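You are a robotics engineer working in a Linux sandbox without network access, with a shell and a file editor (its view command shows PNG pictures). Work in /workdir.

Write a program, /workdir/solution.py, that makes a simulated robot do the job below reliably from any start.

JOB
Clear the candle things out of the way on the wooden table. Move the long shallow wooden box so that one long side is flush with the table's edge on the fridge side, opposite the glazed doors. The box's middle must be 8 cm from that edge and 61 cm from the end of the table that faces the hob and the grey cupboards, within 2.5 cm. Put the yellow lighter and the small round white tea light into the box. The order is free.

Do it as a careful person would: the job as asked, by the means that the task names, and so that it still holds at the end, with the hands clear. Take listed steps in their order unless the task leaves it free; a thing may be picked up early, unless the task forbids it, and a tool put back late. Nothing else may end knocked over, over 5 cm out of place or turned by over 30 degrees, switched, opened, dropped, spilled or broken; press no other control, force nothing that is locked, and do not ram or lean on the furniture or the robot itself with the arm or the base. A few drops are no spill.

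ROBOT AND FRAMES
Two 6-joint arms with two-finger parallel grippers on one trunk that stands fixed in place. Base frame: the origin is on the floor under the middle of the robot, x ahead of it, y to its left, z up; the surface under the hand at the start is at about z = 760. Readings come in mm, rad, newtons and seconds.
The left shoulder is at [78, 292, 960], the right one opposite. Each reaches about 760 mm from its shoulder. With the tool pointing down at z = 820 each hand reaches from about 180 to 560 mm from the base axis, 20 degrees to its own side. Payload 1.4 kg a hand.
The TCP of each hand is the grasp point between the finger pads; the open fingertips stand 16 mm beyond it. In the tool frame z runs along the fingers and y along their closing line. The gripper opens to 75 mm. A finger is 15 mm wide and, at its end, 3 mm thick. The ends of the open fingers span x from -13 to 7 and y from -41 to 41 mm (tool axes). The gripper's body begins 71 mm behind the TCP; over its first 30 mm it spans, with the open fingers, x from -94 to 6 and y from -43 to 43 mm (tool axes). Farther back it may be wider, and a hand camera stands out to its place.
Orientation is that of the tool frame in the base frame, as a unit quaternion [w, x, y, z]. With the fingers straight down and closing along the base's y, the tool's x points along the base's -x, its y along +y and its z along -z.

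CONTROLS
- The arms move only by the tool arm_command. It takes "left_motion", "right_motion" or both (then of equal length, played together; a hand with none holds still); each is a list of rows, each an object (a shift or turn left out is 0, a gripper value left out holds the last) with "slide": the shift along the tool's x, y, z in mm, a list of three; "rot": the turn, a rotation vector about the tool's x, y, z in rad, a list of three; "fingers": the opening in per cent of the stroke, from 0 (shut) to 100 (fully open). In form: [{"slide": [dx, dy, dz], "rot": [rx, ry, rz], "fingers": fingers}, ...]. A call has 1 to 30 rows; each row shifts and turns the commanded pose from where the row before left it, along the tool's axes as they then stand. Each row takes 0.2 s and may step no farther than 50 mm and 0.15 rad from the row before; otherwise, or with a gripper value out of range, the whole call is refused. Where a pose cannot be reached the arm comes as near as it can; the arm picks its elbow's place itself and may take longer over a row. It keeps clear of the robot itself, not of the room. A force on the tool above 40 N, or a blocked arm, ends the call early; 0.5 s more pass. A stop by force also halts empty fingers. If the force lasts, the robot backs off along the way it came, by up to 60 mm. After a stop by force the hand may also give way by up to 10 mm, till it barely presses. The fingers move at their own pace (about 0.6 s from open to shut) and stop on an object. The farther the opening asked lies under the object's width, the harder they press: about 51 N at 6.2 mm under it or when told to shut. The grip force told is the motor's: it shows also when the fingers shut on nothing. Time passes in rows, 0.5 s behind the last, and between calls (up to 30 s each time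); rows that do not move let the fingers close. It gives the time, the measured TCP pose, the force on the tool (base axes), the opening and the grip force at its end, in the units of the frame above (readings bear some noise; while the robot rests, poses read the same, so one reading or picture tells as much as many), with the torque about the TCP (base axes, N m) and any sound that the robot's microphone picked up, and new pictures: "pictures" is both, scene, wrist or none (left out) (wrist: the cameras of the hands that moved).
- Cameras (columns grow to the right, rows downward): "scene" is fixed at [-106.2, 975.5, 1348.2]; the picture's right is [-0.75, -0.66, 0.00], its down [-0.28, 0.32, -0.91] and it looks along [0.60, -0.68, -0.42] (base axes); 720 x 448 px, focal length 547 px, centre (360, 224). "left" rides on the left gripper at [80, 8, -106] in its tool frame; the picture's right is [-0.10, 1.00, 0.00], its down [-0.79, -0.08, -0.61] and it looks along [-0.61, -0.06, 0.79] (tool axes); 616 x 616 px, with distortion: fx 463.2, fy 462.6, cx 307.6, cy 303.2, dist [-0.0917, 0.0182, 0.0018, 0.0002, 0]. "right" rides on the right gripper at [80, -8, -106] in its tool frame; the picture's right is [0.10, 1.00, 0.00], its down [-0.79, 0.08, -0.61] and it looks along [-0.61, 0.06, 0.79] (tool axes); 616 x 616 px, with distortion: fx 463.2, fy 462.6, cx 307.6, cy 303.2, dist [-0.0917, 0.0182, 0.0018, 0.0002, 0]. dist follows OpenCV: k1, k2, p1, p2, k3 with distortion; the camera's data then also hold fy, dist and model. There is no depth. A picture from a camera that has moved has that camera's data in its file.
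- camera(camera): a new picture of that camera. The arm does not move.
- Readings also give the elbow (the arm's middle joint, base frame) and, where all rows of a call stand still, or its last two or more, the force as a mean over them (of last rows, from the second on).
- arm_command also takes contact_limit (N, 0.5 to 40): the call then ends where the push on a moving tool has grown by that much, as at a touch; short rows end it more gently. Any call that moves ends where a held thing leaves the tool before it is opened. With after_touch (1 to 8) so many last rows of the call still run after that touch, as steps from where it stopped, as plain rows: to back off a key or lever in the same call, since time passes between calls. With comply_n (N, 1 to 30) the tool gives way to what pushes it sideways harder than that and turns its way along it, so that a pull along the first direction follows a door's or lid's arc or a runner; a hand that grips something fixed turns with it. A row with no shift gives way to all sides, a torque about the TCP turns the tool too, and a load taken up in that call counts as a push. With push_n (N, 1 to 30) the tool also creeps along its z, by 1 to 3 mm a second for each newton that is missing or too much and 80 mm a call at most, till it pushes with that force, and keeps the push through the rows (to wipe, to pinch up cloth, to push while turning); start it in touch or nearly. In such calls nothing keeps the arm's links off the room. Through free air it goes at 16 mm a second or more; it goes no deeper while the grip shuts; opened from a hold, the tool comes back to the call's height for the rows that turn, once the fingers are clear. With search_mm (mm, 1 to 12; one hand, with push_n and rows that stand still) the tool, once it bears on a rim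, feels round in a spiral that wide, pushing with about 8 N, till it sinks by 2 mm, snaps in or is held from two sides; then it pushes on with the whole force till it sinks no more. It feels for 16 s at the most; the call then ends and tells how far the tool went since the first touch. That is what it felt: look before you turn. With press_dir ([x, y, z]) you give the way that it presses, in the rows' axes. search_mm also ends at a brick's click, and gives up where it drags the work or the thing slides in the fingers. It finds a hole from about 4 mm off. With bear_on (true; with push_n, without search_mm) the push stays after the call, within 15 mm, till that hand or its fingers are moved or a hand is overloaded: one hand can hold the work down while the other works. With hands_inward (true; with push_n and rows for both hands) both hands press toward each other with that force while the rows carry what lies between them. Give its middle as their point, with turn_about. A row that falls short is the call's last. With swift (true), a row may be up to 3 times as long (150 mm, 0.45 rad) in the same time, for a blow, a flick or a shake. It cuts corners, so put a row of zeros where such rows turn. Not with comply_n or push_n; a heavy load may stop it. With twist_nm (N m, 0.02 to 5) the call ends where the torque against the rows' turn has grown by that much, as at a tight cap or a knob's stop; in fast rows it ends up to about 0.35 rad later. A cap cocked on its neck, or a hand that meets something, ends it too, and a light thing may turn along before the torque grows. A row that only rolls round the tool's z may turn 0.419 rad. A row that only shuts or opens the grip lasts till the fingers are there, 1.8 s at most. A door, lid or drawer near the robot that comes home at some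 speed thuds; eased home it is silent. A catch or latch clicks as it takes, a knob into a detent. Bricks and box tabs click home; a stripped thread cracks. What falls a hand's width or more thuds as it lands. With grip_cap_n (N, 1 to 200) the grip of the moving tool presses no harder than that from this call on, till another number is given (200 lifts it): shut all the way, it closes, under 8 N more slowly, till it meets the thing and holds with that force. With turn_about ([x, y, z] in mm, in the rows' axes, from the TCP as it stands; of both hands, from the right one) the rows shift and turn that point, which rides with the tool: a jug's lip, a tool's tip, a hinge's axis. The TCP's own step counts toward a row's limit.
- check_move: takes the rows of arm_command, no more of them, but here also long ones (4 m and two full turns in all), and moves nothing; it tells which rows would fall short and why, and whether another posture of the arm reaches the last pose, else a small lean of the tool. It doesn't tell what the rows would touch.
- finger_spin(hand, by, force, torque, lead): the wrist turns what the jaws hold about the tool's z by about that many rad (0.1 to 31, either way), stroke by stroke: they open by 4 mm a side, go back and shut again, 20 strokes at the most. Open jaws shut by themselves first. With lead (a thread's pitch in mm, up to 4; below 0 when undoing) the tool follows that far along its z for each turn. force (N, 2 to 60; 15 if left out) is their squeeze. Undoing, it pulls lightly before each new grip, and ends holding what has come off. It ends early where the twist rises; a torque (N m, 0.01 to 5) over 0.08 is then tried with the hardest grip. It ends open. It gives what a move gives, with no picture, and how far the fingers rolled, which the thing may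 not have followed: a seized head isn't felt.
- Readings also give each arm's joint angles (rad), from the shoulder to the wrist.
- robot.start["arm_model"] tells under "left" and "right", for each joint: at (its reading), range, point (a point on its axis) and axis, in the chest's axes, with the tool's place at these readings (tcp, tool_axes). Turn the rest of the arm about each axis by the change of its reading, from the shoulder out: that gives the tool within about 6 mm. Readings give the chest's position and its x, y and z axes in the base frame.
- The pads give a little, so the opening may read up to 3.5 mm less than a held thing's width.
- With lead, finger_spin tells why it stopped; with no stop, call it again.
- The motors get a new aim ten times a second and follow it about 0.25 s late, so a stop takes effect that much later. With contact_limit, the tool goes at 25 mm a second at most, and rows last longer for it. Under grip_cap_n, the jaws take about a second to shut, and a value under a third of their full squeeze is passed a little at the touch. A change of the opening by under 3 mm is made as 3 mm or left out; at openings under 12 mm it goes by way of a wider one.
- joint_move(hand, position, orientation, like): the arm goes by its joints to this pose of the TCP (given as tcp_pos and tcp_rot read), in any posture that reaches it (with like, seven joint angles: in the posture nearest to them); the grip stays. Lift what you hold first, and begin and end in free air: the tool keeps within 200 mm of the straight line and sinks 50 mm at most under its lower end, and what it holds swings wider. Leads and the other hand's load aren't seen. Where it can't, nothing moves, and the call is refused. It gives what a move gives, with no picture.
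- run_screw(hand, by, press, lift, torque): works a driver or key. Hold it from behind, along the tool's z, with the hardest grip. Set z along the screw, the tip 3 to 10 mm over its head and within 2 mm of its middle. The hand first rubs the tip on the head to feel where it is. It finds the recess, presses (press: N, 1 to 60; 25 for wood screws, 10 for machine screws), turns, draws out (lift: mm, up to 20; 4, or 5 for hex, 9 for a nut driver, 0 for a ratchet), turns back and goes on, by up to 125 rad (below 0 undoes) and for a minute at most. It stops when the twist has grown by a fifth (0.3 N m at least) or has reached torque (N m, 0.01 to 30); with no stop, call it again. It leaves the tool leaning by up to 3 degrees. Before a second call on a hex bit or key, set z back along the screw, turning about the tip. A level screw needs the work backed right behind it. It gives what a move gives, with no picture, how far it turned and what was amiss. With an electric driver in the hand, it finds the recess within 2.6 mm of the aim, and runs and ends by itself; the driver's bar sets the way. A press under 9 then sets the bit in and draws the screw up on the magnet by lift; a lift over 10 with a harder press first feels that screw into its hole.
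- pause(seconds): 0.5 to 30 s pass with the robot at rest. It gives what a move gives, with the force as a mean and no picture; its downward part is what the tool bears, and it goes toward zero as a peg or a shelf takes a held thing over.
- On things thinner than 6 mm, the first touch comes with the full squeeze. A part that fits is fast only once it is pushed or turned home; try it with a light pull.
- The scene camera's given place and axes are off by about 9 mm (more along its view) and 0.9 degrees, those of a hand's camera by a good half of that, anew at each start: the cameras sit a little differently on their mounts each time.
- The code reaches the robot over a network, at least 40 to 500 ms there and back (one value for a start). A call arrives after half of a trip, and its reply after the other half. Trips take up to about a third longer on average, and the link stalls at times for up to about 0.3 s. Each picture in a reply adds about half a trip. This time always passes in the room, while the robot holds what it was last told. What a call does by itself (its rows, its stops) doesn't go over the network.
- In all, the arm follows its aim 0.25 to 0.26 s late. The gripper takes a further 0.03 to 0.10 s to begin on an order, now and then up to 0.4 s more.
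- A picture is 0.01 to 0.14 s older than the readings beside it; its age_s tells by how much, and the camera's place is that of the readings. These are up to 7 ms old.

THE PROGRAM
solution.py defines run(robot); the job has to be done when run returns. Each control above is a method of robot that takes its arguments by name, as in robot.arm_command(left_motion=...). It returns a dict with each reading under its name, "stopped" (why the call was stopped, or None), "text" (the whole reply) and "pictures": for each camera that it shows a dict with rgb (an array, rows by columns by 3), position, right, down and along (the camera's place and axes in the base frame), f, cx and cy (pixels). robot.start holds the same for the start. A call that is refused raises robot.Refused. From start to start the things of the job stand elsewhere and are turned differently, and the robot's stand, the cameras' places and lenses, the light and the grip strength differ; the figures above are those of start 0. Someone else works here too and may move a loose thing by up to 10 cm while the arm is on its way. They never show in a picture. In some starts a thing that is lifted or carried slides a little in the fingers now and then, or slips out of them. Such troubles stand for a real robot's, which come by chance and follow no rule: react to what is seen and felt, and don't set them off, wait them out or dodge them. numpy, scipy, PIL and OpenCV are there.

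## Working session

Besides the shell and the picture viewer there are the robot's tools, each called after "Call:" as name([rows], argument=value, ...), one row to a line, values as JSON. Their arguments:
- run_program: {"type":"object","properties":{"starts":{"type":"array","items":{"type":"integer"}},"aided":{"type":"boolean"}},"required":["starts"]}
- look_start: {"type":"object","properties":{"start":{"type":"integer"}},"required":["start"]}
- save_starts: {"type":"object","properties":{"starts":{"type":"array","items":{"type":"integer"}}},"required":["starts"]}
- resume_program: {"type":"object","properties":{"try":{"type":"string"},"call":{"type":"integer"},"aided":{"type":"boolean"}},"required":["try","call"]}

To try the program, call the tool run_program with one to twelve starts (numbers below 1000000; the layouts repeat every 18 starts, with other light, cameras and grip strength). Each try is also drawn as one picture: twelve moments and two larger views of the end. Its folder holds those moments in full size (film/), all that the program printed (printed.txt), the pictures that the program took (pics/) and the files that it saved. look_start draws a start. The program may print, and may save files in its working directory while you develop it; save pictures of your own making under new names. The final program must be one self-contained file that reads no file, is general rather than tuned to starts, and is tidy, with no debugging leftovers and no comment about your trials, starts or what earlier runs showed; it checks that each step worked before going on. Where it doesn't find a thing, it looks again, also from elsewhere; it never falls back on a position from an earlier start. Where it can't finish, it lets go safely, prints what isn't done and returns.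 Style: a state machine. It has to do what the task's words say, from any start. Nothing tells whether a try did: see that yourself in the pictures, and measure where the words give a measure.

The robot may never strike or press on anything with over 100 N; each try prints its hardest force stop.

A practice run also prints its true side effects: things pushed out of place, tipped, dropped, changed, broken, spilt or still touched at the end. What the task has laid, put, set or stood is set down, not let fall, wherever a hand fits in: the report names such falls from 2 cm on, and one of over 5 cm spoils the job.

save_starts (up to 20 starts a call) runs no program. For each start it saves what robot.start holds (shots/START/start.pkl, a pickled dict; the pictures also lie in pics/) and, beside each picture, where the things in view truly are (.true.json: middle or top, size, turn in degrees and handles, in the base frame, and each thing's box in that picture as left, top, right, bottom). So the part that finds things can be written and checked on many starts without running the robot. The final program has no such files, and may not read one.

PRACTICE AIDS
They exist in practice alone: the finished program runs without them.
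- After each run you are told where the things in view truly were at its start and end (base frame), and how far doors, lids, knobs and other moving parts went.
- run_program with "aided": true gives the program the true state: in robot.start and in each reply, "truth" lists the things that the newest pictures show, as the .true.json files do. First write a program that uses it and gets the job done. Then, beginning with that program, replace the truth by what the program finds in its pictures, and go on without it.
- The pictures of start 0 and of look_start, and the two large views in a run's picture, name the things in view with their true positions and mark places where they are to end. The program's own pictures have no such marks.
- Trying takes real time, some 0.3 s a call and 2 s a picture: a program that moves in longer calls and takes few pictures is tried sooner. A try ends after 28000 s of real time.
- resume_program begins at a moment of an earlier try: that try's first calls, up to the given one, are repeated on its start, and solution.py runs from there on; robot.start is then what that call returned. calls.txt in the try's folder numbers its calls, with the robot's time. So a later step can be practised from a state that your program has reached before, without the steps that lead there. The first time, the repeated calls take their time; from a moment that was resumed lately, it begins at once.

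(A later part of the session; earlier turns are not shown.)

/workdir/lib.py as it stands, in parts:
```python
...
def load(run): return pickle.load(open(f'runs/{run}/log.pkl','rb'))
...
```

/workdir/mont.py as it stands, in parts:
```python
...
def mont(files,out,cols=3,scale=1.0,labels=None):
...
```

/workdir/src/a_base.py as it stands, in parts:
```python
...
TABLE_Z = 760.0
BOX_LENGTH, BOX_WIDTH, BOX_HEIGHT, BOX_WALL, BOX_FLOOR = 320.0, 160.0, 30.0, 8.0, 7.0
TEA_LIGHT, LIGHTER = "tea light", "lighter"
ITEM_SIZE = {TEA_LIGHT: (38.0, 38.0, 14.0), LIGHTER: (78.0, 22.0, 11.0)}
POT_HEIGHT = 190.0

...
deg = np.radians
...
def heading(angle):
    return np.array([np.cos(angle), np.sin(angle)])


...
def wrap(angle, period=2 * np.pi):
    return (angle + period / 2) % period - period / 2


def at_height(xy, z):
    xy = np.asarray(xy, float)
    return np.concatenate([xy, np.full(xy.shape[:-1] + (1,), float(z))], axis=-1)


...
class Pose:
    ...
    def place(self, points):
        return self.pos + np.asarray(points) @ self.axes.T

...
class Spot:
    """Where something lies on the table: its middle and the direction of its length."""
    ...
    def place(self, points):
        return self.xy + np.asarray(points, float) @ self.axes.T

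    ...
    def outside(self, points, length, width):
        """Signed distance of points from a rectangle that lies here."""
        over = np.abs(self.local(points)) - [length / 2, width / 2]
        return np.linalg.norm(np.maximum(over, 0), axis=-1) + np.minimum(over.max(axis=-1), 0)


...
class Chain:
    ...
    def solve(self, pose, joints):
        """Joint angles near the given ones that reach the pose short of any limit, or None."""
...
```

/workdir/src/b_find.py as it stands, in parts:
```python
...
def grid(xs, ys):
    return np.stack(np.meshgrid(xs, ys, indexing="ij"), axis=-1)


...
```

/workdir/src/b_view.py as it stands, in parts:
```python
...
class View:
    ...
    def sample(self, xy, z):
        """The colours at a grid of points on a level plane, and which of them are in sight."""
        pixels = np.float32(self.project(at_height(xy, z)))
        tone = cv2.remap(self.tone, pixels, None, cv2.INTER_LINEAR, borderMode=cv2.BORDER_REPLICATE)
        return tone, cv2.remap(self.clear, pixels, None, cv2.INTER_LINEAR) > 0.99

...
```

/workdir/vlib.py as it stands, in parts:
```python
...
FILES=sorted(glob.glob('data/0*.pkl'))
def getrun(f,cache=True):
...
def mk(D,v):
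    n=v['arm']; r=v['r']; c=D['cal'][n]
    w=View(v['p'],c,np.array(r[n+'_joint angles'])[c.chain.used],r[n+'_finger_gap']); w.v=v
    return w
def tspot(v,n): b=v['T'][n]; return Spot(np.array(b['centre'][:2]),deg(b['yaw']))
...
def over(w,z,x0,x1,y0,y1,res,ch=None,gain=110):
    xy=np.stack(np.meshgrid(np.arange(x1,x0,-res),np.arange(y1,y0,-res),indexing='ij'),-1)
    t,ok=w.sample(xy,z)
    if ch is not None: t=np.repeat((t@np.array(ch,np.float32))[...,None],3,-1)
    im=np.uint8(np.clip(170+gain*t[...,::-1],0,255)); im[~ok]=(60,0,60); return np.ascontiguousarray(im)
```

```bash
cd /workdir && cat > t_pot.py <<'E'
from vlib import *
ims=[];lab=[]
for f in [FILES[i] for i in (0,5,8,12)]:
    D=getrun(f)
    for v in [v for v in D['V'] if v['k'] in(6,10,12,14)]:
        w=mk(D,v); Z=815
        xs=np.arange(900,400,-2.);ys=np.arange(D['ty']-200,D['ty']-700,-2.)
        t,ok=w.sample(grid(xs,ys),Z); im=over(w,Z,400,900,D['ty']-700,D['ty']-200,2.)
        m=(t[...,0]-t[...,1]>.28)&(t[...,2]-t[...,1]<-.3)&ok
        im[m]=(0,0,255)
        for n in('jade plant','carved coconut bowl'):
            c=v['T'][n]; cv2.circle(im,(int((ys[0]-c['centre'][1])/2),int((900-c['centre'][0])/2)),int(c['size'][0]/4),(0,255,0),1)
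        ims.append(im); lab.append(f"{f[9:-4]} {v['k']}")
mont(ims,'pics/m.png',4,1.0,lab); print(v['T']['jade plant'],v['T']['carved coconut bowl'])
E
python t_pot.py
```

```text
{'name': 'jade plant', 'centre': [690.0, -125.0, 854.0], 'size': [120.0, 120.0, 180.0], 'yaw': 0.0, 'tilt': 0, 'foot_top_z': [764.0, 944.0]} {'name': 'carved coconut bowl', 'centre': [662.0, -2.0, 823.0], 'size': [100.0, 100.0, 118.0], 'yaw': 0.0, 'tilt': 0, 'foot_top_z': [764.0, 882.0]}
```

View /workdir/pics/m.png

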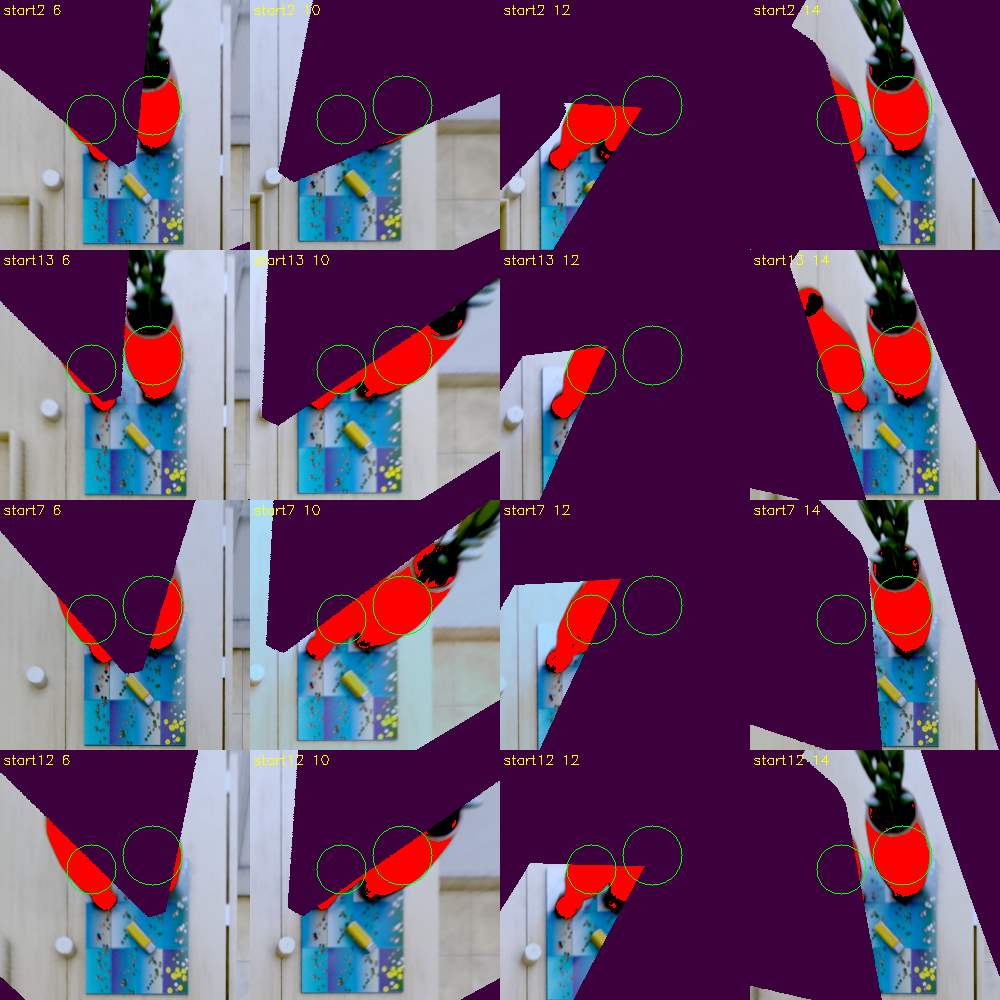

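```bash
cd /workdir && cat > src/b_find.py <<'E'


# ---------------------------------------------------------------------------- finding things

WORK_AREA = np.array([[220.0, -400.0], [820.0, 520.0]])


def grid(xs, ys):
    return np.stack(np.meshgrid(xs, ys, indexing="ij"), axis=-1)


def area_grid(area, step):
    return grid(*(np.arange(low, high, step) for low, high in area.T))


def around(xy, reach):
    return np.array([xy - reach, xy + reach])


def peak(values):
    """Where the values are greatest, to a fraction of a step."""
    k = int(np.clip(np.argmax(values), 1, len(values) - 2))
    before, at, after = values[k - 1:k + 2]
    return k + float(np.clip((after - before) / max(2 * (2 * at - before - after), 1e-9), -1, 1))


def find_brink(views, ray, span, box):
    """How far along a ray the wood ends in a straight edge across the given span, or None."""
    xy = ray.place(grid(np.arange(0.0, 600.0), np.arange(*span, 3.0)))
    shades, valids, hits = [], [], 0
    for view in views:
        tone, seen = view.sample(xy, TABLE_Z)
        at_rim = xy + (view.camera.pos[:2] - xy) * BOX_HEIGHT / (view.camera.pos[2] - TABLE_Z)
        seen &= np.minimum(box.outside(xy, BOX_LENGTH, BOX_WIDTH), box.outside(at_rim, BOX_LENGTH, BOX_WIDTH)) > 8
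        shades.append(ndimage.uniform_filter1d(3.0 * tone[..., 2] - 2.4 * tone[..., 1], 3, axis=1))
        valids.append(ndimage.minimum_filter1d(seen, 25, axis=0, mode="constant"))
        broad = ndimage.uniform_filter1d(shades[-1], 9, axis=0)
        hits += ((np.abs(np.roll(broad, 7, axis=0) - np.roll(broad, -7, axis=0)) > 0.13) & valids[-1]).sum(axis=1)
    counts = np.sum(valids, axis=(0, 2))
    found = np.flatnonzero((hits > 0.7 * counts) & (np.any(valids, axis=0).sum(axis=1) > 60))
    if len(found) == 0:
        return None
    first, places, weights = found[0] - 4, [], []
    for view, shade, valid in zip(views, shades, valids):
        columns = valid[first + 8]
        if columns.sum() > 15:
            places.append(first + peak(np.abs(np.gradient(shade[first:first + 22, columns], axis=0)).mean(axis=1)))
            weights.append((np.linalg.norm(at_height(xy[first, columns], TABLE_Z) - view.camera.pos, axis=1) ** -4).sum())
    return np.average(places, weights=weights) if places else None


def rim_shade(tone):
    """A grey in which the box's rim is bright and its walls are dark, and shadows count for little."""
    return 2.0 * tone[..., 2] - 1.3 * tone[..., 1]


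def rim_response(shade, seen, toward, step):
    """How much each sample looks like the middle of a rim that runs along the second axis.

    The wall under a rim shows dark on the side of the camera, which toward tells by its sign.
    """
    def band(low, high):
        offsets = np.arange(-10, 10.01, step)
        weights = np.clip((np.minimum(offsets - low, high - offsets) + step / 2) / step, 0, 1)
        return ndimage.correlate1d(shade, weights / weights.sum(), axis=0)

    rim, ahead, behind = band(-3, 3.5), band(4.5, 9), band(-9, -4.5)
    near, far = np.where(toward > 0, ahead, behind), np.where(toward > 0, behind, ahead)
    response = np.tanh((rim - near) / 0.25) + 0.4 * np.tanh((rim - far) / 0.25)
    response = np.where((rim < 0.6) & (rim > -0.9), response, np.minimum(response, 0))
    return response, ndimage.minimum_filter1d(seen, int(18 / step) + 1, axis=0, mode="constant")


def search_box(views, area):
    """The few places about the area that best match the box's rim."""
    step, middle, half = 2.5, area.mean(axis=0), np.ptp(area, axis=0).max() / 2 + 100
    line = np.arange(-half, half, step)
    xy = middle + grid(line, line)
    samples = [view.sample(xy, TABLE_Z + BOX_HEIGHT) for view in views]
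    stacks = [np.float32(np.dstack([rim_shade(tone), seen, view.camera.pos[:2] - xy]))
              for view, (tone, seen) in zip(views, samples)]
    long, wide = (round((side - BOX_WALL) / 2 / step) for side in (BOX_LENGTH, BOX_WIDTH))
    best = []
    for yaw in deg(np.arange(0, 90, 3.0)):
        frame, rims = Spot(middle, yaw), [0.0, 0.0]
        turn = cv2.getRotationMatrix2D((half / step, half / step), -np.degrees(yaw), 1.0)
        for stack in stacks:
            turned = cv2.warpAffine(stack, turn, stack.shape[:2])
            for axis, facing in enumerate(frame.axes.T):
                part = np.swapaxes(turned, 0, axis)
                response, valid = rim_response(part[..., 0], part[..., 1] > 0.99, part[..., 2:] @ facing, step)
                rims[axis] += ndimage.maximum_filter1d(np.where(valid, response - 0.45, 0), 3, axis=0)
        for extra, (a, b) in ((0.0, (long, wide)), (np.pi / 2, (wide, long))):
            score = wall_pair(rims[0], a, b) + wall_pair(rims[1], b, a).T
            i, j = np.unravel_index(np.argmax(score), score.shape)
            best.append((score[i, j], Spot(frame.place([line[i], line[j]]), yaw + extra)))
    spots = []
    for _, spot in sorted(best, key=lambda found: -found[0]):
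        if all(spot.distance(other) > 15 or abs(wrap(spot.yaw - other.yaw, np.pi)) > deg(7) for other in spots):
            spots.append(spot)
    return spots[:4]


def wall_pair(rims, apart, half_length):
    walls = ndimage.uniform_filter1d(rims, 2 * half_length, axis=1, mode="constant") * half_length
    padded = np.pad(walls, ((apart, apart), (0, 0)))
    return padded[:-2 * apart] + padded[2 * apart:]


# Stretches of the rim: which way the wall faces, how far it is from the middle, and where along it.
RIM_PIECES = [(facing, (BOX_WIDTH - BOX_WALL) / 2, along) for facing in (-np.pi / 2, np.pi / 2)
              for along in (-112, -38, 38, 112)]
RIM_PIECES += [(facing, (BOX_LENGTH - BOX_WALL) / 2, along) for facing in (0.0, np.pi) for along in (-34, 34)]


@dataclass
class BoxFit:
    """A place of the box, and for each piece of its rim in how many pictures it is in sight and matches."""
    spot: Spot
    seen: np.ndarray
    matched: np.ndarray

    @property
    def agrees(self):
        return self.matched.sum() >= max(2, 0.7 * self.seen.sum())

    @property
    def complete(self):
        walls = np.add.reduceat(self.matched > 0, [0, 4, 8])
        return self.agrees and (walls >= [2, 2, 1]).all() and walls.sum() >= 8


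def fit_box(views, guess):
    """Fit the box's rim near a guess. Its known size also tells how high the cameras truly are."""
    spread = np.array([12.0, 12.0, deg(4), 6.0])
    change = np.zeros(4)  # shift, turn and height
    for reach in (14.0, 7.0, 5.0):
        spot, offsets = Spot(guess.xy + change[:2], guess.yaw + change[2]), np.arange(-reach - 10, reach + 10.1)
        rows, found, strengths = [], [], []
        for view, (facing, distance, along) in itertools.product(views, RIM_PIECES):
            wall, rim_z = Spot(spot.xy, spot.yaw + facing), TABLE_Z + BOX_HEIGHT - change[3]
            normal, sight = heading(wall.yaw), at_height(wall.place([distance, along]), rim_z) - view.camera.pos
            tone, seen = view.sample(wall.place(grid(distance + offsets, along + np.arange(-32.0, 33.0, 2.0))), rim_z)
            response, valid = rim_response(rim_shade(tone), seen, -normal @ sight[:2], 1.0)
            whole = valid[10:-10].all(axis=0)
            profile = response[10:-10, whole].mean(axis=1) if whole.sum() > 10 else np.full(3, np.nan)
            strengths.append(profile.max())
            found.append(peak(np.nan_to_num(profile)) - reach)
            rows.append([*normal, -along, normal @ sight[:2] / sight[2]])
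        rows, found, strengths = np.array(rows), np.array(found), np.array(strengths)
        weights, step = np.clip(np.nan_to_num(strengths) - 0.15, 0, 0.5), np.zeros(4)
        for width in (reach, reach / 2, reach / 3):
            trust = weights / (1 + ((found - rows @ step) / width) ** 2) ** 2
            step = np.linalg.solve(rows.T * trust @ rows + np.diag(spread ** -2),
                                   rows.T * trust @ found - change / spread ** 2)
        change += step
    matched = (strengths > 0.25) & (np.abs(found - rows @ step) < 4.0)
    seen, matched = (flags.reshape(len(views), -1).sum(axis=0) for flags in (np.isfinite(strengths), matched))
    return BoxFit(Spot(guess.xy + change[:2], guess.yaw + change[2]), seen, matched)


def find_box(views, area=WORK_AREA):
    fits = [fit for fit in (fit_box(views, spot) for spot in search_box(views, area)) if fit.complete]
    return max(fits, key=lambda fit: 2 * fit.matched.sum() - fit.seen.sum()).spot if fits else None


def match_tea_light(view, area, floor):
    """The best white disc of the tea light's size: how well it matches (up to 1), and its spot."""
    step, (diameter, _, height) = 1.5, ITEM_SIZE[TEA_LIGHT]
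    xy = area_grid(area + [[-diameter], [diameter]], step)
    tone, seen = view.sample(xy, floor + height)
    white = np.where(seen, (tone + [0.9, 0.2, 0.0]).min(axis=2), np.nan)
    votes = 0.0
    for direction in heading(np.linspace(0, 2 * np.pi, 20, endpoint=False)).T:
        inner, outer = (np.roll(white, np.int32(np.round(-direction * (diameter / 2 + side) / step)), axis=(0, 1))
                        for side in (-3.5, 3.5))
        votes += np.nan_to_num(np.tanh((inner - outer) / 0.12)) / 20
    colour = cv2.blur(tone, (13, 13))
    plausible = (colour[..., 2] - colour[..., 1] > 0.06) & (colour[..., 2] > -0.3) & (colour[..., 0] > -0.7)
    inside = ((xy > area[0]) & (xy < area[1])).all(axis=2)
    score = cv2.GaussianBlur(np.where(plausible & inside, votes, 0.0), (0, 0), 1.0)
    return score.max(), Spot(xy[np.unravel_index(np.argmax(score), score.shape)])


def match_lighter(view, area, floor):
    """The best yellow patch of the lighter's size: how well it matches (up to 1), and its spot."""
    step, (_, width, height) = 1.5, ITEM_SIZE[LIGHTER]
    xy = area_grid(area + [[-LIGHTER_BODY], [LIGHTER_BODY]], step)
    tone, seen = view.sample(xy, floor + height / 2)
    red, green, blue = np.moveaxis(tone, 2, 0)
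    yellow = seen & (blue - green < -0.3) & (np.abs(red - green) < 0.28) & (green > -1.0) & (blue < -0.25)
    disc = cv2.getStructuringElement(cv2.MORPH_ELLIPSE, (11, 11))
    parts, count = ndimage.label(cv2.morphologyEx(np.uint8(yellow), cv2.MORPH_OPEN, disc))
    best = 0.0, None
    for part in range(1, count + 1):
        points = xy[parts == part]
        spreads, axes = np.linalg.eigh(np.cov(points.T))
        spot = Spot(points.mean(axis=0), np.arctan2(axes[1, 1], axes[0, 1]))
        sight = (at_height(spot.xy, floor) - view.camera.pos)
        smear = np.abs(sight[:2] @ spot.axes / sight[2]) * height  # its sides show beside its top
        misses = (np.sqrt(12 * spreads[::-1]) - np.hypot([LIGHTER_BODY, width], smear)) / [25.0, 12.0]
        score = np.exp(-misses @ misses)
        if score > best[0] and (spot.xy > area[0]).all() and (spot.xy < area[1]).all():
            best = score, spot
    return best


def find_item(views, name, area=WORK_AREA, floor=TABLE_Z + 3):
    match = match_lighter if name == LIGHTER else match_tea_light
    score, spot = max((match(view, area, floor) for view in views), key=lambda found: found[0])
    return spot if score > 0.6 else None
E
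sed -i 's/^POT_HEIGHT = 190.0/LIGHTER_BODY = 60.0  # the length of its yellow part\nPOT_HEIGHT = 190.0/' src/a_base.py
cat > t_item.py <<'E'
from vlib import *
from multiprocessing import Pool
def one(f):
    D=getrun(f); out=[]
    for v in D['V']:
        tg=v['tag'].split()
        if tg[0] not in('survey','check','look','hover','down'): continue
        w=mk(D,v); T=v['T']
        for n,m in((TEA_LIGHT,match_tea_light),(LIGHTER,match_lighter)):
            t=tspot(v,n); fl=T[n]['foot_top_z'][0]
            if n==LIGHTER: t=Spot(t.place([9,0]),t.yaw)
            close=len(tg)>1
            if close and tg[1]!=n.split()[0]: continue
            t0=time.time(); s,p=m(w,around(t.xy,40) if close else WORK_AREA,fl if close else 763)
            vis=w.sample((t.xy+25*heading(np.arange(8)*np.pi/4).T)[None],fl+10)[1].mean()
            out.append(dict(run=f[5:-4],k=v['k'],tag=tg[0],arm=v['arm'],n=n,s=s,vis=vis,e=p.xy-t.xy if p is not None else np.full(2,999.),dy=np.degrees(wrap(p.yaw-t.yaw,np.pi)) if p is not None and n==LIGHTER else 0,t=time.time()-t0,p=p and p.xy,tilt=np.degrees(np.arccos(-w.tool.axes[2,2]))))
    return out
if __name__=='__main__':
    with Pool(2) as p: R=sum(p.map(one,FILES),[])
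    pickle.dump(R,open('data/item.pk','wb'))
    np.set_printoptions(precision=2)
    for n in ITEM_SIZE:
        for tag in('survey','check','look','hover','down'):
            Q=[r for r in R if r['n']==n and r['tag']==tag]
            ok=[r for r in Q if np.linalg.norm(r['e'])<28]; bad=[r for r in Q if np.linalg.norm(r['e'])>=28]
            full=[r for r in Q if r['vis']==1]; G=[r for r in ok if r['s']>.6]
            print(n,tag,'visible',len(full),'found',sum(r in G for r in full) if 0 else sum(np.linalg.norm(r['e'])<28 and r['s']>.6 for r in full),'true s',np.percentile([r['s'] for r in ok if r['vis']==1]or[0],[0,10,50]),'false s',np.sort([r['s'] for r in bad])[-4:],'err',np.mean([r['e'] for r in G]or[0],0),np.std([r['e'] for r in G]or[0],0),'yaw',np.round(np.max([abs(r['dy']) for r in G]or[0]),1),'t',round(np.mean([r['t'] for r in Q]),2))
    for r in R:
        good=np.linalg.norm(r['e'])<28
        if (r['vis']==1 and not(good and r['s']>.6)) or (not good and r['s']>.5): print(r['run'],r['k'],r['tag'],r['arm'],r['n'],round(r['s'],2),r['e'].round(),r['p'],round(r['tilt']))
E
time python t_item.py
```

```text
tea light survey visible 42 found 42 true s [0.82 0.93 0.99] false s [0.79 0.8  0.8  0.8 ] err [-2.4   1.77] [3.41 4.84] yaw 0 t 0.07
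tea light check visible 62 found 62 true s [0.99 0.99 1.  ] false s [0.78 0.79 0.8  0.8 ] err [2.3 4.1] [1.91 5.92] yaw 0 t 0.07
tea light look visible 18 found 18 true s [0.94 0.96 0.99] false s [] err [ 1.17 -3.58] [1.7  2.74] yaw 0 t 0.0
tea light hover visible 32 found 30 true s [0.58 0.73 0.93] false s [0.6] err [ 2.95 -5.27] [1.92 4.8 ] yaw 0 t 0.0
tea light down visible 13 found 10 true s [0.36 0.6  0.74] false s [0.57] err [ 3.38 -5.75] [1.85 6.59] yaw 0 t 0.0
lighter survey visible 54 found 53 true s [0.9  0.96 0.98] false s [0.99 0.99 0.99 0.99] err [ 2.01 -0.34] [2.78 4.03] yaw 3.9 t 0.03
lighter check visible 57 found 55 true s [0.58 0.65 0.95] false s [0.75 0.77 0.81 0.82] err [2.09 3.29] [2.87 4.28] yaw 6.3 t 0.03
lighter look visible 16 found 16 true s [0.96 0.98 0.99] false s [] err [3.9 0.1] [1.95 1.73] yaw 1.7 t 0.0
lighter hover visible 16 found 16 true s [0.93 0.95 0.98] false s [] err [4.89 4.8 ] [2.15 2.66] yaw 1.9 t 0.0
lighter down visible 0 found 0 true s [0. 0. 0.] false s [] err [5.36 5.32] [2.37 3.08] yaw 3.2 t 0.0
009_start2 4 survey right tea light 0.58 [  52. -263.] [ 636.5 -204. ] 6
009_start2 8 survey left tea light 0.52 [-132. -203.] [ 453.5 -144. ] 4
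009_start2 12 survey left lighter 0.61 [-35. 240.] [535.55 110.69] 5
009_start2 14 survey right tea light 0.76 [ 131. -143.] [716. -84.] 6
009_start2 54 check left tea light 0.51 [-307. -182.] [ 278. -123.] 6
009_start2 54 check left lighter 0.81 [-286.   30.] [284.77 -99.07] 6
009_start2 55 check right tea light 0.75 [ 143. -140.] [728. -81.] 6
009_start2 64 survey left tea light 0.52 [-373. -163.] [ 263. -126.] 7
009_start2 64 survey left lighter 0.58 [-292.   32.] [279.07 -96.86] 7
009_start2 104 check left tea light 0.57 [ -83. -238.] [ 263.  -127.5] 5
009_start2 104 check left lighter 0.68 [-289.   28.] [ 281.27 -101.34] 5
009_start2 141 check left tea light 0.56 [ -83. -238.] [ 263.  -127.5] 6
009_start3 4 survey right tea light 0.65 [  48. -124.] [ 549.5 -141. ] 3
009_start3 6 survey right lighter 0.98 [ 24. 274.] [595.1   94.75] 22
009_start3 8 survey left tea light 0.68 [ -23. -164.] [ 479.  -181.5] 5
009_start3 12 survey left lighter 0.54 [-341.  313.] [230.19 134.18] 5
009_start3 14 survey right tea light 0.78 [ 229. -121.] [ 731. -138.] 8
009_start3 61 check right tea light 0.78 [ 230. -120.] [ 732.5 -136.5] 8
009_start4 2 survey left tea light 0.65 [-36.  74.] [572. 174.] 3
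009_start4 2 survey left lighter 0.98 [104. 347.] [674.21 217.96] 3
009_start4 4 survey right tea light 0.58 [  32. -306.] [ 639.5 -205.5] 3
009_start4 8 survey left tea light 0.61 [-126. -236.] [ 482.  -136.5] 2
009_start4 12 survey left tea light 0.79 [ -27. -115.] [581. -15.] 4
009_start4 14 survey right tea light 0.77 [ 110. -186.] [717.5 -85.5] 6
009_start4 16 survey left tea light 0.5 [ 93. 182.] [701. 282.] 6
009_start4 61 check left tea light 0.53 [-350. -223.] [ 258.5 -123. ] 6
009_start4 62 check right tea light 0.78 [ 110. -186.] [717.5 -85.5] 5
009_start4 74 down left tea light 0.6 [ 4. -4.] [612.5  95.5] 23
009_start4 103 check left lighter 0.72 [-335.  229.] [235.29 100.3 ] 5
009_start5 2 survey left lighter 0.99 [ 63. 377.] [633.36 198.5 ] 3
009_start5 4 survey right tea light 0.65 [  82. -304.] [ 639.5 -256.5] 6
009_start5 8 survey left tea light 0.75 [  86. -296.] [ 644. -249.] 4
009_start5 14 survey right tea light 0.78 [  90. -232.] [ 648.5 -184.5] 11
009_start5 16 survey left tea light 0.52 [-102. -244.] [ 456.5 -196.5] 6
009_start5 56 check right tea light 0.78 [ 161. -188.] [ 719. -141.] 11
010_start11 4 survey right tea light 0.57 [  61. -242.] [ 638.  -211.5] 5
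010_start11 8 survey left tea light 0.78 [  60. -228.] [ 636.5 -198. ] 5
010_start11 12 survey left lighter 0.99 [ 67. 221.] [638.05  91.61] 5
010_start11 14 survey right tea light 0.79 [ 154. -116.] [731.  -85.5] 11
010_start11 16 survey left tea light 0.54 [-120. -176.] [ 456.5 -145.5] 7
010_start11 50 check left tea light 0.56 [-316. -159.] [ 261.5 -129. ] 7
010_start11 51 check right tea light 0.8 [ 154. -116.] [731.  -85.5] 10
010_start11 58 hover left tea light 0.6 [-36. -18.] [595.  25.] 28
010_start11 61 survey left tea light 0.57 [-371. -169.] [ 260. -126.] 8
010_start13 4 survey right tea light 0.58 [  15. -279.] [ 644. -213.] 2
010_start13 8 survey left tea light 0.65 [-144. -207.] [ 485. -141.] 1
010_start13 10 survey left tea light 0.8 [-38. -93.] [591.5 -27. ] 20
010_start13 14 survey right tea light 0.8 [ 108. -148.] [737.  -82.5] 8
010_start13 16 survey left lighter 0.65 [-287.  450.] [283.79 321.48] 5
010_start13 52 check left tea light 0.51 [-372. -166.] [ 257.  -100.5] 5
010_start13 53 check right tea light 0.8 [ 105. -150.] [734. -84.] 8
010_start13 63 hover left tea light 0.58 [  8. -14.] [636.5  52.5] 31
010_start13 66 down left tea light 0.57 [ 26. -30.] [654.5  36. ] 32
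010_start15 4 survey right tea light 0.66 [ 154. -238.] [ 644.  -259.5] 7
010_start15 4 survey right lighter 0.91 [-341.  -10.] [ 229.2  -188.97] 7
010_start15 14 survey right tea light 0.75 [ 166. -158.] [ 656. -180.] 8
010_start15 16 survey left tea light 0.68 [ -11. -156.] [ 479.  -178.5] 4
010_start15 56 check left tea light 0.54 [ -34. -173.] [ 456.5 -195. ] 5
010_start15 57 check right tea light 0.78 [ 166. -158.] [ 656. -180.] 8
010_start6 4 survey right tea light 0.63 [ 132. -242.] [ 638.  -256.5] 3
010_start6 8 survey left tea light 0.69 [ -28. -168.] [ 477.5 -183. ] 1
010_start6 14 survey right tea light 0.78 [ 226. -123.] [ 732.5 -138. ] 7
010_start6 54 check right tea light 0.76 [ 225. -122.] [ 731.  -136.5] 7
010_start7 2 survey left tea light 0.5 [ 50. 203.] [644. 300.] 4
010_start7 2 survey left lighter 0.73 [ 55. 411.] [625.79 281.9 ] 4
010_start7 4 survey right tea light 0.54 [-144. -260.] [ 450.5 -163.5] 2
010_start7 8 survey left tea light 0.75 [  41. -290.] [ 635.  -193.5] 5
010_start7 14 survey right tea light 0.71 [  52. -234.] [ 645.5 -136.5] 8
010_start7 16 survey left tea light 0.53 [-140. -232.] [ 453.5 -135. ] 7
010_start7 16 survey left lighter 0.53 [ 62. 399.] [632.28 270.36] 7
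010_start7 50 check left tea light 0.56 [-140. -230.] [ 453.5 -133.5] 6
010_start7 51 check right tea light 0.69 [  53. -234.] [ 647.  -136.5] 8
010_start7 58 hover left tea light 0.58 [ 3. -3.] [597.  94.] 22
010_start7 63 down left tea light 0.36 [4. 3.] [598.5 100. ] 23
010_start8 4 survey right tea light 0.59 [ 130. -236.] [ 635.  -208.5] 5
010_start8 4 survey right lighter 0.51 [-305.  345.] [265.85 215.85] 5
010_start8 8 survey left tea light 0.71 [ 138. -234.] [ 642.5 -207. ] 3
010_start8 12 survey left lighter 0.97 [ 32. 264.] [602.91 135.11] 4
010_start8 14 survey right tea light 0.79 [ 224. -111.] [729.5 -84. ] 11
010_start8 16 survey left tea light 0.56 [ -50. -176.] [ 455.  -148.5] 6
010_start8 51 check left tea light 0.53 [ -47. -174.] [ 458. -147.] 6
010_start8 52 check right tea light 0.79 [ 224. -112.] [729.5 -85.5] 11
010_start9 4 survey right tea light 0.58 [  36. -280.] [ 644. -210.] 4
010_start9 4 survey right lighter 0.65 [-342.  -40.] [ 228.32 -169.09] 4
010_start9 8 survey left tea light 0.64 [  18. -274.] [ 626. -204.] 3
010_start9 12 survey left lighter 0.67 [-39. 246.] [531.33 116.72] 4
010_start9 14 survey right tea light 0.77 [ 128. -154.] [735.5 -84. ] 6
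010_start9 16 survey left tea light 0.53 [-153. -223.] [ 455. -153.] 6
010_start9 16 survey left lighter 0.95 [-339.  174.] [231.61  45.3 ] 6
010_start9 57 check left tea light 0.53 [-150. -222.] [ 458.  -151.5] 5
010_start9 58 check right tea light 0.77 [ 126. -156.] [734.  -85.5] 6
011_start10 2 survey left lighter 0.99 [ 95. 361.] [666.12 281.9 ] 2
011_start10 4 survey right tea light 0.56 [  20. -240.] [ 554.  -154.5] 6
011_start10 8 survey left tea light 0.56 [  -4. -203.] [ 530. -117.] 1
011_start10 8 survey left lighter 0.58 [100. 362.] [670.49 283.4 ] 1
011_start10 14 survey right tea light 0.77 [ 200. -122.] [734. -36.] 11
011_start10 16 survey left tea light 0.55 [ -79. -180.] [455.  -94.5] 7
011_start10 16 survey left lighter 0.8 [ 97. 359.] [667.96 279.82] 7
011_start10 60 check left tea light 0.56 [-276. -166.] [258.5 -79.5] 7
011_start10 61 check right tea light 0.77 [ 119. -170.] [653. -84.] 10
011_start10 99 check left lighter 0.75 [-215.  352.] [355.27 272.88] 7
011_start10 143 check left lighter 0.58 [-3. -3.] [330.11  64.77] 7
011_start12 4 survey right lighter 0.71 [  2. 360.] [572.93 281.13] 5
011_start12 8 survey left tea light 0.62 [  -2. -195.] [ 543.5 -111. ] 3
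011_start12 8 survey left lighter 0.99 [-344.  372.] [226.8  292.78] 3
011_start12 14 survey right tea light 0.78 [ 111. -164.] [656.  -79.5] 7
011_start12 16 survey left tea light 0.51 [ -88. -176.] [456.5 -91.5] 7
011_start12 16 survey left lighter 0.52 [ -5. 327.] [565.55 248.35] 7
011_start12 49 check left tea light 0.52 [ -90. -176.] [455.  -91.5] 7
011_start12 50 check right tea light 0.77 [ 110. -162.] [654.5 -78. ] 7
011_start14 4 survey right tea light 0.53 [-160. -264.] [ 455.  -109.5] 4
011_start14 4 survey right lighter 0.97 [-16. 313.] [554.38 233.52] 4
011_start14 8 survey left tea light 0.63 [ -70. -264.] [ 545.  -109.5] 1
011_start14 12 survey left tea light 0.75 [ -31. -124.] [584.  30.] 1
011_start14 14 survey right tea light 0.78 [ 100. -188.] [714.5 -34.5] 6
011_start14 16 survey left lighter 0.87 [-335.  222.] [235.67 142.87] 6
011_start14 52 check left tea light 0.53 [-184. -186.] [431.  -31.5] 6
011_start14 52 check left lighter 0.82 [-335.  235.] [235.49 155.97] 6
011_start14 53 check right tea light 0.77 [ 101. -190.] [716. -36.] 6
011_start16 2 survey left lighter 0.89 [ 69. 311.] [639.38 231.95] 3
011_start16 4 survey right tea light 0.58 [ -24. -262.] [ 549.5 -150. ] 4
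011_start16 8 survey left tea light 0.58 [ -30. -226.] [ 543.5 -114. ] 4
011_start16 8 survey left lighter 0.87 [-341.  370.] [229.69 291.19] 4
011_start16 14 survey right tea light 0.8 [ 160. -142.] [732.5 -30. ] 7
011_start16 62 check left lighter 0.7 [-249.  350.] [322.02 271.2 ] 7
011_start16 63 check right tea light 0.77 [ 148. -145.] [720.5 -33. ] 6
011_start16 144 check left lighter 0.77 [-22. 213.] [322.62 271.23] 7
011_start17 2 survey left tea light 0.56 [-52.  84.] [594.5 177. ] 5
011_start17 2 survey left lighter 0.92 [ 95. 291.] [665.43 212.21] 5
011_start17 8 survey left tea light 0.51 [-192. -198.] [ 453.5 -105. ] 5
011_start17 8 survey left lighter 0.85 [-341.  384.] [229.79 305.29] 5
011_start17 14 survey right tea light 0.79 [  96. -123.] [741.5 -30. ] 6
011_start17 16 survey left tea light 0.53 [-192. -178.] [453.5 -85.5] 10
011_start17 16 survey left lighter 0.97 [101. 294.] [671.63 215.48] 10
011_start17 53 check left tea light 0.53 [-190. -184.] [456.5 -91.5] 10
011_start17 54 check right tea light 0.78 [  97. -123.] [743. -30.] 5
real	0m12.420s
user	0m20.980s
sys	0m3.447s
```

```bash
cd /workdir && python - <<'E'
s=open('src/b_find.py').read()
a=s.index("    white = np.where(seen, (tone"); b=s.index("    inside = ((xy > area[0])")
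s=s[:a]+'''    white = np.where(seen, (tone + [0.9, 0.2, 0.0]).min(axis=2), np.nan)
    red, green, blue = np.moveaxis(cv2.blur(tone, (9, 9)), 2, 0)
    plausible = (np.abs(blue - green - 0.25) < 0.18) & (np.abs(red - green + 0.27) < 0.27) & (green > -0.5)
    votes = []
    for direction in heading(np.linspace(0, 2 * np.pi, 20, endpoint=False)).T:
        inner, outer = (np.roll(white, np.int32(np.round(-direction * (diameter / 2 + side) / step)), axis=(0, 1))
                        for side in (-4.0, 3.5))
        votes.append(np.tanh((inner - outer) / 0.12) * (np.abs(inner - blue) < 0.22))
    votes = np.nansum(votes, axis=0) / np.maximum(np.isfinite(votes).sum(axis=0), 15)
'''+s[b:]
s=s.replace("yellow = seen & (blue - green < -0.3) & (np.abs(red - green) < 0.28) & (green > -1.0) & (blue < -0.25)","yellow = seen & (green - blue > 0.3 + np.maximum(-green, 0)) & (np.abs(red - green) < 0.28)")
open('src/b_find.py','w').write(s)
t=open('t_item.py').read()
t=t.replace("    for r in R:\n        good","    k=0\n    for r in R:\n        good").replace("(not good and r['s']>.5): print(","(not good and r['s']>.55): k+=1; k<25 and print(")
open('t_item.py','w').write(t)
E
python t_item.py
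```

```text
tea light survey visible 42 found 42 true s [0.79 0.9  0.94] false s [0.71 0.71 0.72 0.72] err [-1.64  1.93] [3.5  4.48] yaw 0 t 0.11
tea light check visible 62 found 62 true s [0.93 0.95 0.96] false s [0.69 0.69 0.7  0.7 ] err [2.44 4.2 ] [1.89 6.21] yaw 0 t 0.11
tea light look visible 18 found 18 true s [0.89 0.94 0.96] false s [] err [ 1.67 -3.58] [1.86 2.74] yaw 0 t 0.0
tea light hover visible 32 found 27 true s [0.47 0.59 0.87] false s [] err [ 3.   -5.36] [2.16 5.05] yaw 0 t 0.0
tea light down visible 13 found 8 true s [0.32 0.51 0.61] false s [] err [ 3.15 -4.8 ] [2.37 5.32] yaw 0 t 0.0
lighter survey visible 54 found 54 true s [0.88 0.92 0.95] false s [0.89 0.92 0.94 0.95] err [ 2.89 -0.92] [2.61 4.3 ] yaw 3.3 t 0.02
lighter check visible 57 found 56 true s [0.89 0.92 0.95] false s [0.72 0.85 0.87 0.92] err [2.96 2.88] [2.64 5.08] yaw 6.4 t 0.02
lighter look visible 16 found 16 true s [0.97 0.97 0.98] false s [] err [4.5  0.43] [2.01 1.76] yaw 1.4 t 0.0
lighter hover visible 16 found 16 true s [0.95 0.95 0.96] false s [] err [5.48 5.35] [2.06 2.58] yaw 1.9 t 0.0
lighter down visible 0 found 0 true s [0. 0. 0.] false s [] err [5.23 5.41] [2.31 3.26] yaw 2.1 t 0.0
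009_start2 2 survey left lighter 0.71 [-343.  430.] [227.4  301.21] 4
009_start2 4 survey right tea light 0.6 [-133. -214.] [ 452.  -154.5] 6
009_start2 8 survey left tea light 0.58 [-132. -215.] [ 453.5 -156. ] 4
009_start2 14 survey right tea light 0.6 [-130. -221.] [ 455. -162.] 6
009_start2 55 check right tea light 0.56 [-130. -221.] [ 455. -162.] 6
009_start3 4 survey right tea light 0.63 [  48. -114.] [ 549.5 -130.5] 3
009_start3 8 survey left tea light 0.6 [  44. -104.] [ 546.5 -121.5] 5
009_start3 14 survey right tea light 0.7 [ 86. -80.] [588.5 -97.5] 8
009_start3 16 survey left lighter 0.66 [-337.  380.] [233.75 201.24] 5
009_start3 61 check right tea light 0.7 [ 86. -80.] [588.5 -97.5] 8
009_start3 103 check left lighter 0.69 [-337.  382.] [233.5  202.83] 5
009_start4 2 survey left lighter 0.79 [-344.  425.] [226.9  295.98] 3
009_start4 4 survey right tea light 0.59 [-154. -256.] [ 453.5 -156. ] 3
009_start4 8 survey left tea light 0.58 [-156. -252.] [ 452.  -151.5] 2
009_start4 14 survey right tea light 0.61 [ -54. -187.] [554. -87.] 6
009_start4 16 survey left lighter 0.67 [-343.  395.] [227.25 265.93] 6
009_start4 62 check right tea light 0.62 [ -52. -188.] [555.5 -88.5] 5
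009_start4 70 hover left tea light 0.57 [ 4. -6.] [612.5  94. ] 23
009_start5 2 survey left lighter 0.89 [-342.  480.] [228.45 301.48] 3
009_start5 4 survey right tea light 0.61 [ -10. -178.] [ 548.  -130.5] 6
009_start5 8 survey left tea light 0.6 [  -4. -170.] [ 554. -123.] 4
009_start5 14 survey right tea light 0.63 [  -4. -188.] [ 554. -141.] 11
009_start5 16 survey left tea light 0.57 [-103. -240.] [ 455.  -193.5] 6
009_start5 55 check left tea light 0.66 [-100. -236.] [ 458. -189.] 9
```

```bash
cd /workdir && cat > t_view.py <<'E'
from vlib import *
R=pickle.load(open('data/item.pk','rb'))
fp=sorted([r for r in R if r['n']==TEA_LIGHT and np.linalg.norm(r['e'])>28],key=lambda r:-r['s'])[:24:4]
lo=sorted([r for r in R if r['n']==TEA_LIGHT and np.linalg.norm(r['e'])<28 and r['vis']>.7],key=lambda r:r['s'])[:24:2]
fl=sorted([r for r in R if r['n']==LIGHTER and np.linalg.norm(r['e'])>28 and r['p'] is not None],key=lambda r:-r['s'])[:12:2]
ims=[];lab=[]
for r in fp+lo+fl:
    D=getrun(f"data/{r['run']}.pkl"); v=[v for v in D['V'] if v['k']==r['k']][0]; w=mk(D,v); x,y=r['p']
    im=over(w,775,x-55,x+55,y-55,y+55,.5); cv2.circle(im,(110,110),38,(0,0,255),1); ims.append(im); lab.append(f"{r['run'][9:]} {r['k']} {r['tag']} {r['s']:.2f} t{r['tilt']:.0f}")
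mont(ims,'pics/m.png',6,1.0,lab)
E
python t_view.py
```

```text
(no output)
```

View /workdir/pics/m.png

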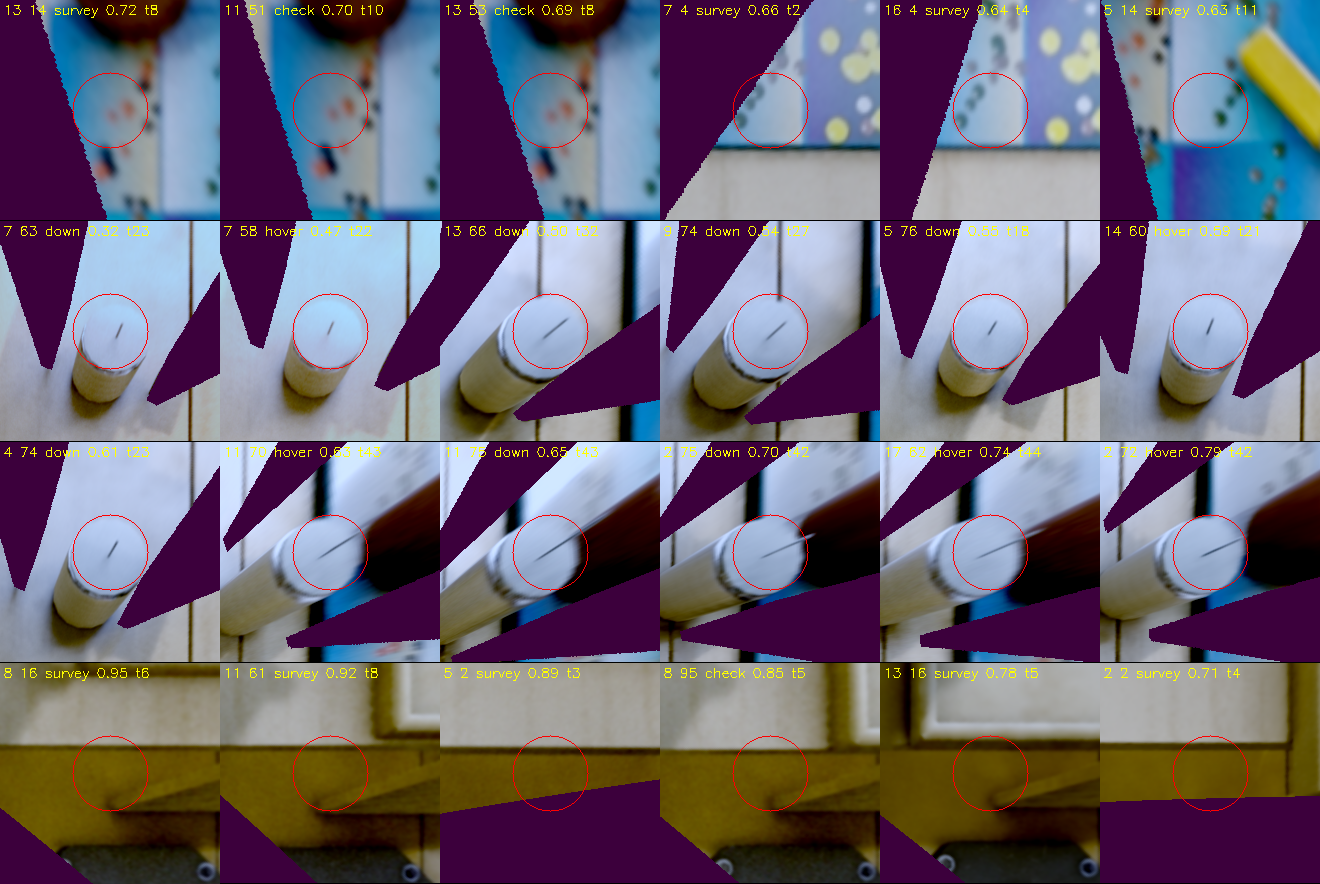

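```bash
cd /workdir && python - <<'E'
s=open('src/b_find.py').read()
s=s.replace('''    inside = ((xy > area[0]) & (xy < area[1])).all(axis=2)
    score = cv2.GaussianBlur(np.where(plausible & inside, votes, 0.0), (0, 0), 1.0)
''','''    mottling = cv2.blur(np.abs(tone - cv2.blur(tone, (7, 7))).max(axis=2), (9, 9))
    votes *= np.clip((MOT - mottling) / 0.02, 0, 1)
    inside = ((xy > area[0]) & (xy < area[1])).all(axis=2)
    score = cv2.GaussianBlur(np.where(plausible & inside, votes, 0.0), (0, 0), 1.0)
''')
s=s.replace("WORK_AREA = np.array([[220.0, -400.0], [820.0, 520.0]])","WORK_AREA = np.array([[260.0, -350.0], [800.0, 520.0]])\nMOT=0.055")
s=s.replace('''        score = np.exp(-misses @ misses)
''','''        ring = seen & (np.abs(spot.outside(xy, *sizes) - 10) < 4)
        contrast = np.median((green - blue)[parts == part]) - np.percentile((green - blue)[ring], 70)
        score = np.exp(-misses @ misses) * np.clip(contrast / 0.3, 0, 1)
''')
s=s.replace('''        misses = (np.sqrt(12 * spreads[::-1]) - np.hypot([LIGHTER_BODY, width], smear)) / [25.0, 12.0]
''','''        sizes = np.sqrt(12 * spreads[::-1])
        misses = (sizes - np.hypot([LIGHTER_BODY, width], smear)) / [25.0, 12.0]
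''')
open('src/b_find.py','w').write(s)
E
python t_item.py
```

```text
tea light survey visible 42 found 42 true s [0.79 0.9  0.94] false s [0.59 0.6  0.6  0.62] err [-1.6  1.9] [3.5 4.6] yaw 0 t 0.11
tea light check visible 62 found 62 true s [0.95 0.96 0.97] false s [0.56 0.57 0.59 0.59] err [2.5  4.17] [1.97 6.19] yaw 0 t 0.12
tea light look visible 18 found 18 true s [0.67 0.74 0.89] false s [] err [ 1.33 -3.08] [1.99 2.42] yaw 0 t 0.0
tea light hover visible 32 found 12 true s [0.23 0.42 0.58] false s [0.32 0.32 0.36 0.44] err [ 2.5  -1.75] [2.4 3.4] yaw 0 t 0.0
tea light down visible 13 found 3 true s [0.27 0.28 0.43] false s [0.26 0.33 0.35 0.5 ] err [ 4.12 -3.38] [3.07 7.07] yaw 0 t 0.0
lighter survey visible 54 found 54 true s [0.88 0.91 0.95] false s [0.22 0.22 0.23 0.23] err [ 2.8  -0.94] [2.65 4.22] yaw 3.3 t 0.06
lighter check visible 57 found 57 true s [0.89 0.91 0.95] false s [0.21 0.22 0.23 0.24] err [2.87 2.72] [2.63 5.03] yaw 6.7 t 0.06
lighter look visible 16 found 16 true s [0.97 0.97 0.98] false s [] err [4.5  0.43] [2.01 1.76] yaw 1.4 t 0.0
lighter hover visible 16 found 16 true s [0.95 0.95 0.96] false s [] err [5.48 5.35] [2.06 2.58] yaw 1.9 t 0.0
lighter down visible 0 found 0 true s [0. 0. 0.] false s [] err [5.23 5.41] [2.31 3.26] yaw 2.1 t 0.0
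009_start2 55 check right tea light 0.55 [  10. -144.] [595.5 -85. ] 6
009_start2 72 hover left tea light 0.48 [  4. -12.] [640.5  25. ] 42
009_start3 14 survey right tea light 0.6 [  94. -125.] [ 595.5 -142. ] 8
009_start3 61 check right tea light 0.59 [  95. -125.] [ 597. -142.] 8
009_start4 14 survey right tea light 0.56 [ -12. -188.] [595.5 -88. ] 6
009_start4 67 hover left tea light 0.5 [-3. -6.] [605.  94.] 23
009_start4 70 hover left tea light 0.27 [ 38. -30.] [645.5  70. ] 23
009_start4 74 down left tea light 0.26 [ 21. -21.] [629.  79.] 23
009_start5 14 survey right tea light 0.6 [  38. -188.] [ 595.5 -140.5] 11
009_start5 56 check right tea light 0.55 [  36. -186.] [ 594. -139.] 11
009_start5 64 hover left tea light 0.58 [ 2. -4.] [559.5  42.5] 18
009_start5 69 hover left tea light 0.32 [ 22. -24.] [580.5  23. ] 18
009_start5 76 down left tea light 0.35 [ 20. -22.] [577.5  24.5] 18
010_start11 50 check left tea light 0.56 [-312. -160.] [ 265.5 -130. ] 7
010_start11 51 check right tea light 0.59 [  18. -120.] [595.5 -89.5] 10
010_start11 70 hover left tea light 0.45 [ 4. -8.] [635.5  35.5] 43
010_start11 75 down left tea light 0.29 [ 4. -6.] [635.5  37. ] 43
010_start13 58 hover left tea light 0.42 [ 3. -4.] [632.   61.5] 32
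010_start13 63 hover left tea light 0.36 [ 28. -26.] [657.5  40.5] 31
010_start13 66 down left tea light 0.33 [ 26. -28.] [654.5  37.5] 32
010_start6 14 survey right tea light 0.57 [  91. -126.] [ 597.  -140.5] 7
010_start7 4 survey right tea light 0.62 [-144. -260.] [ 450. -163.] 2
010_start7 56 hover left tea light 0.41 [-2. -2.] [592.5  95.5] 22
010_start7 58 hover left tea light 0.32 [-9. 38.] [585.  134.5] 22
```

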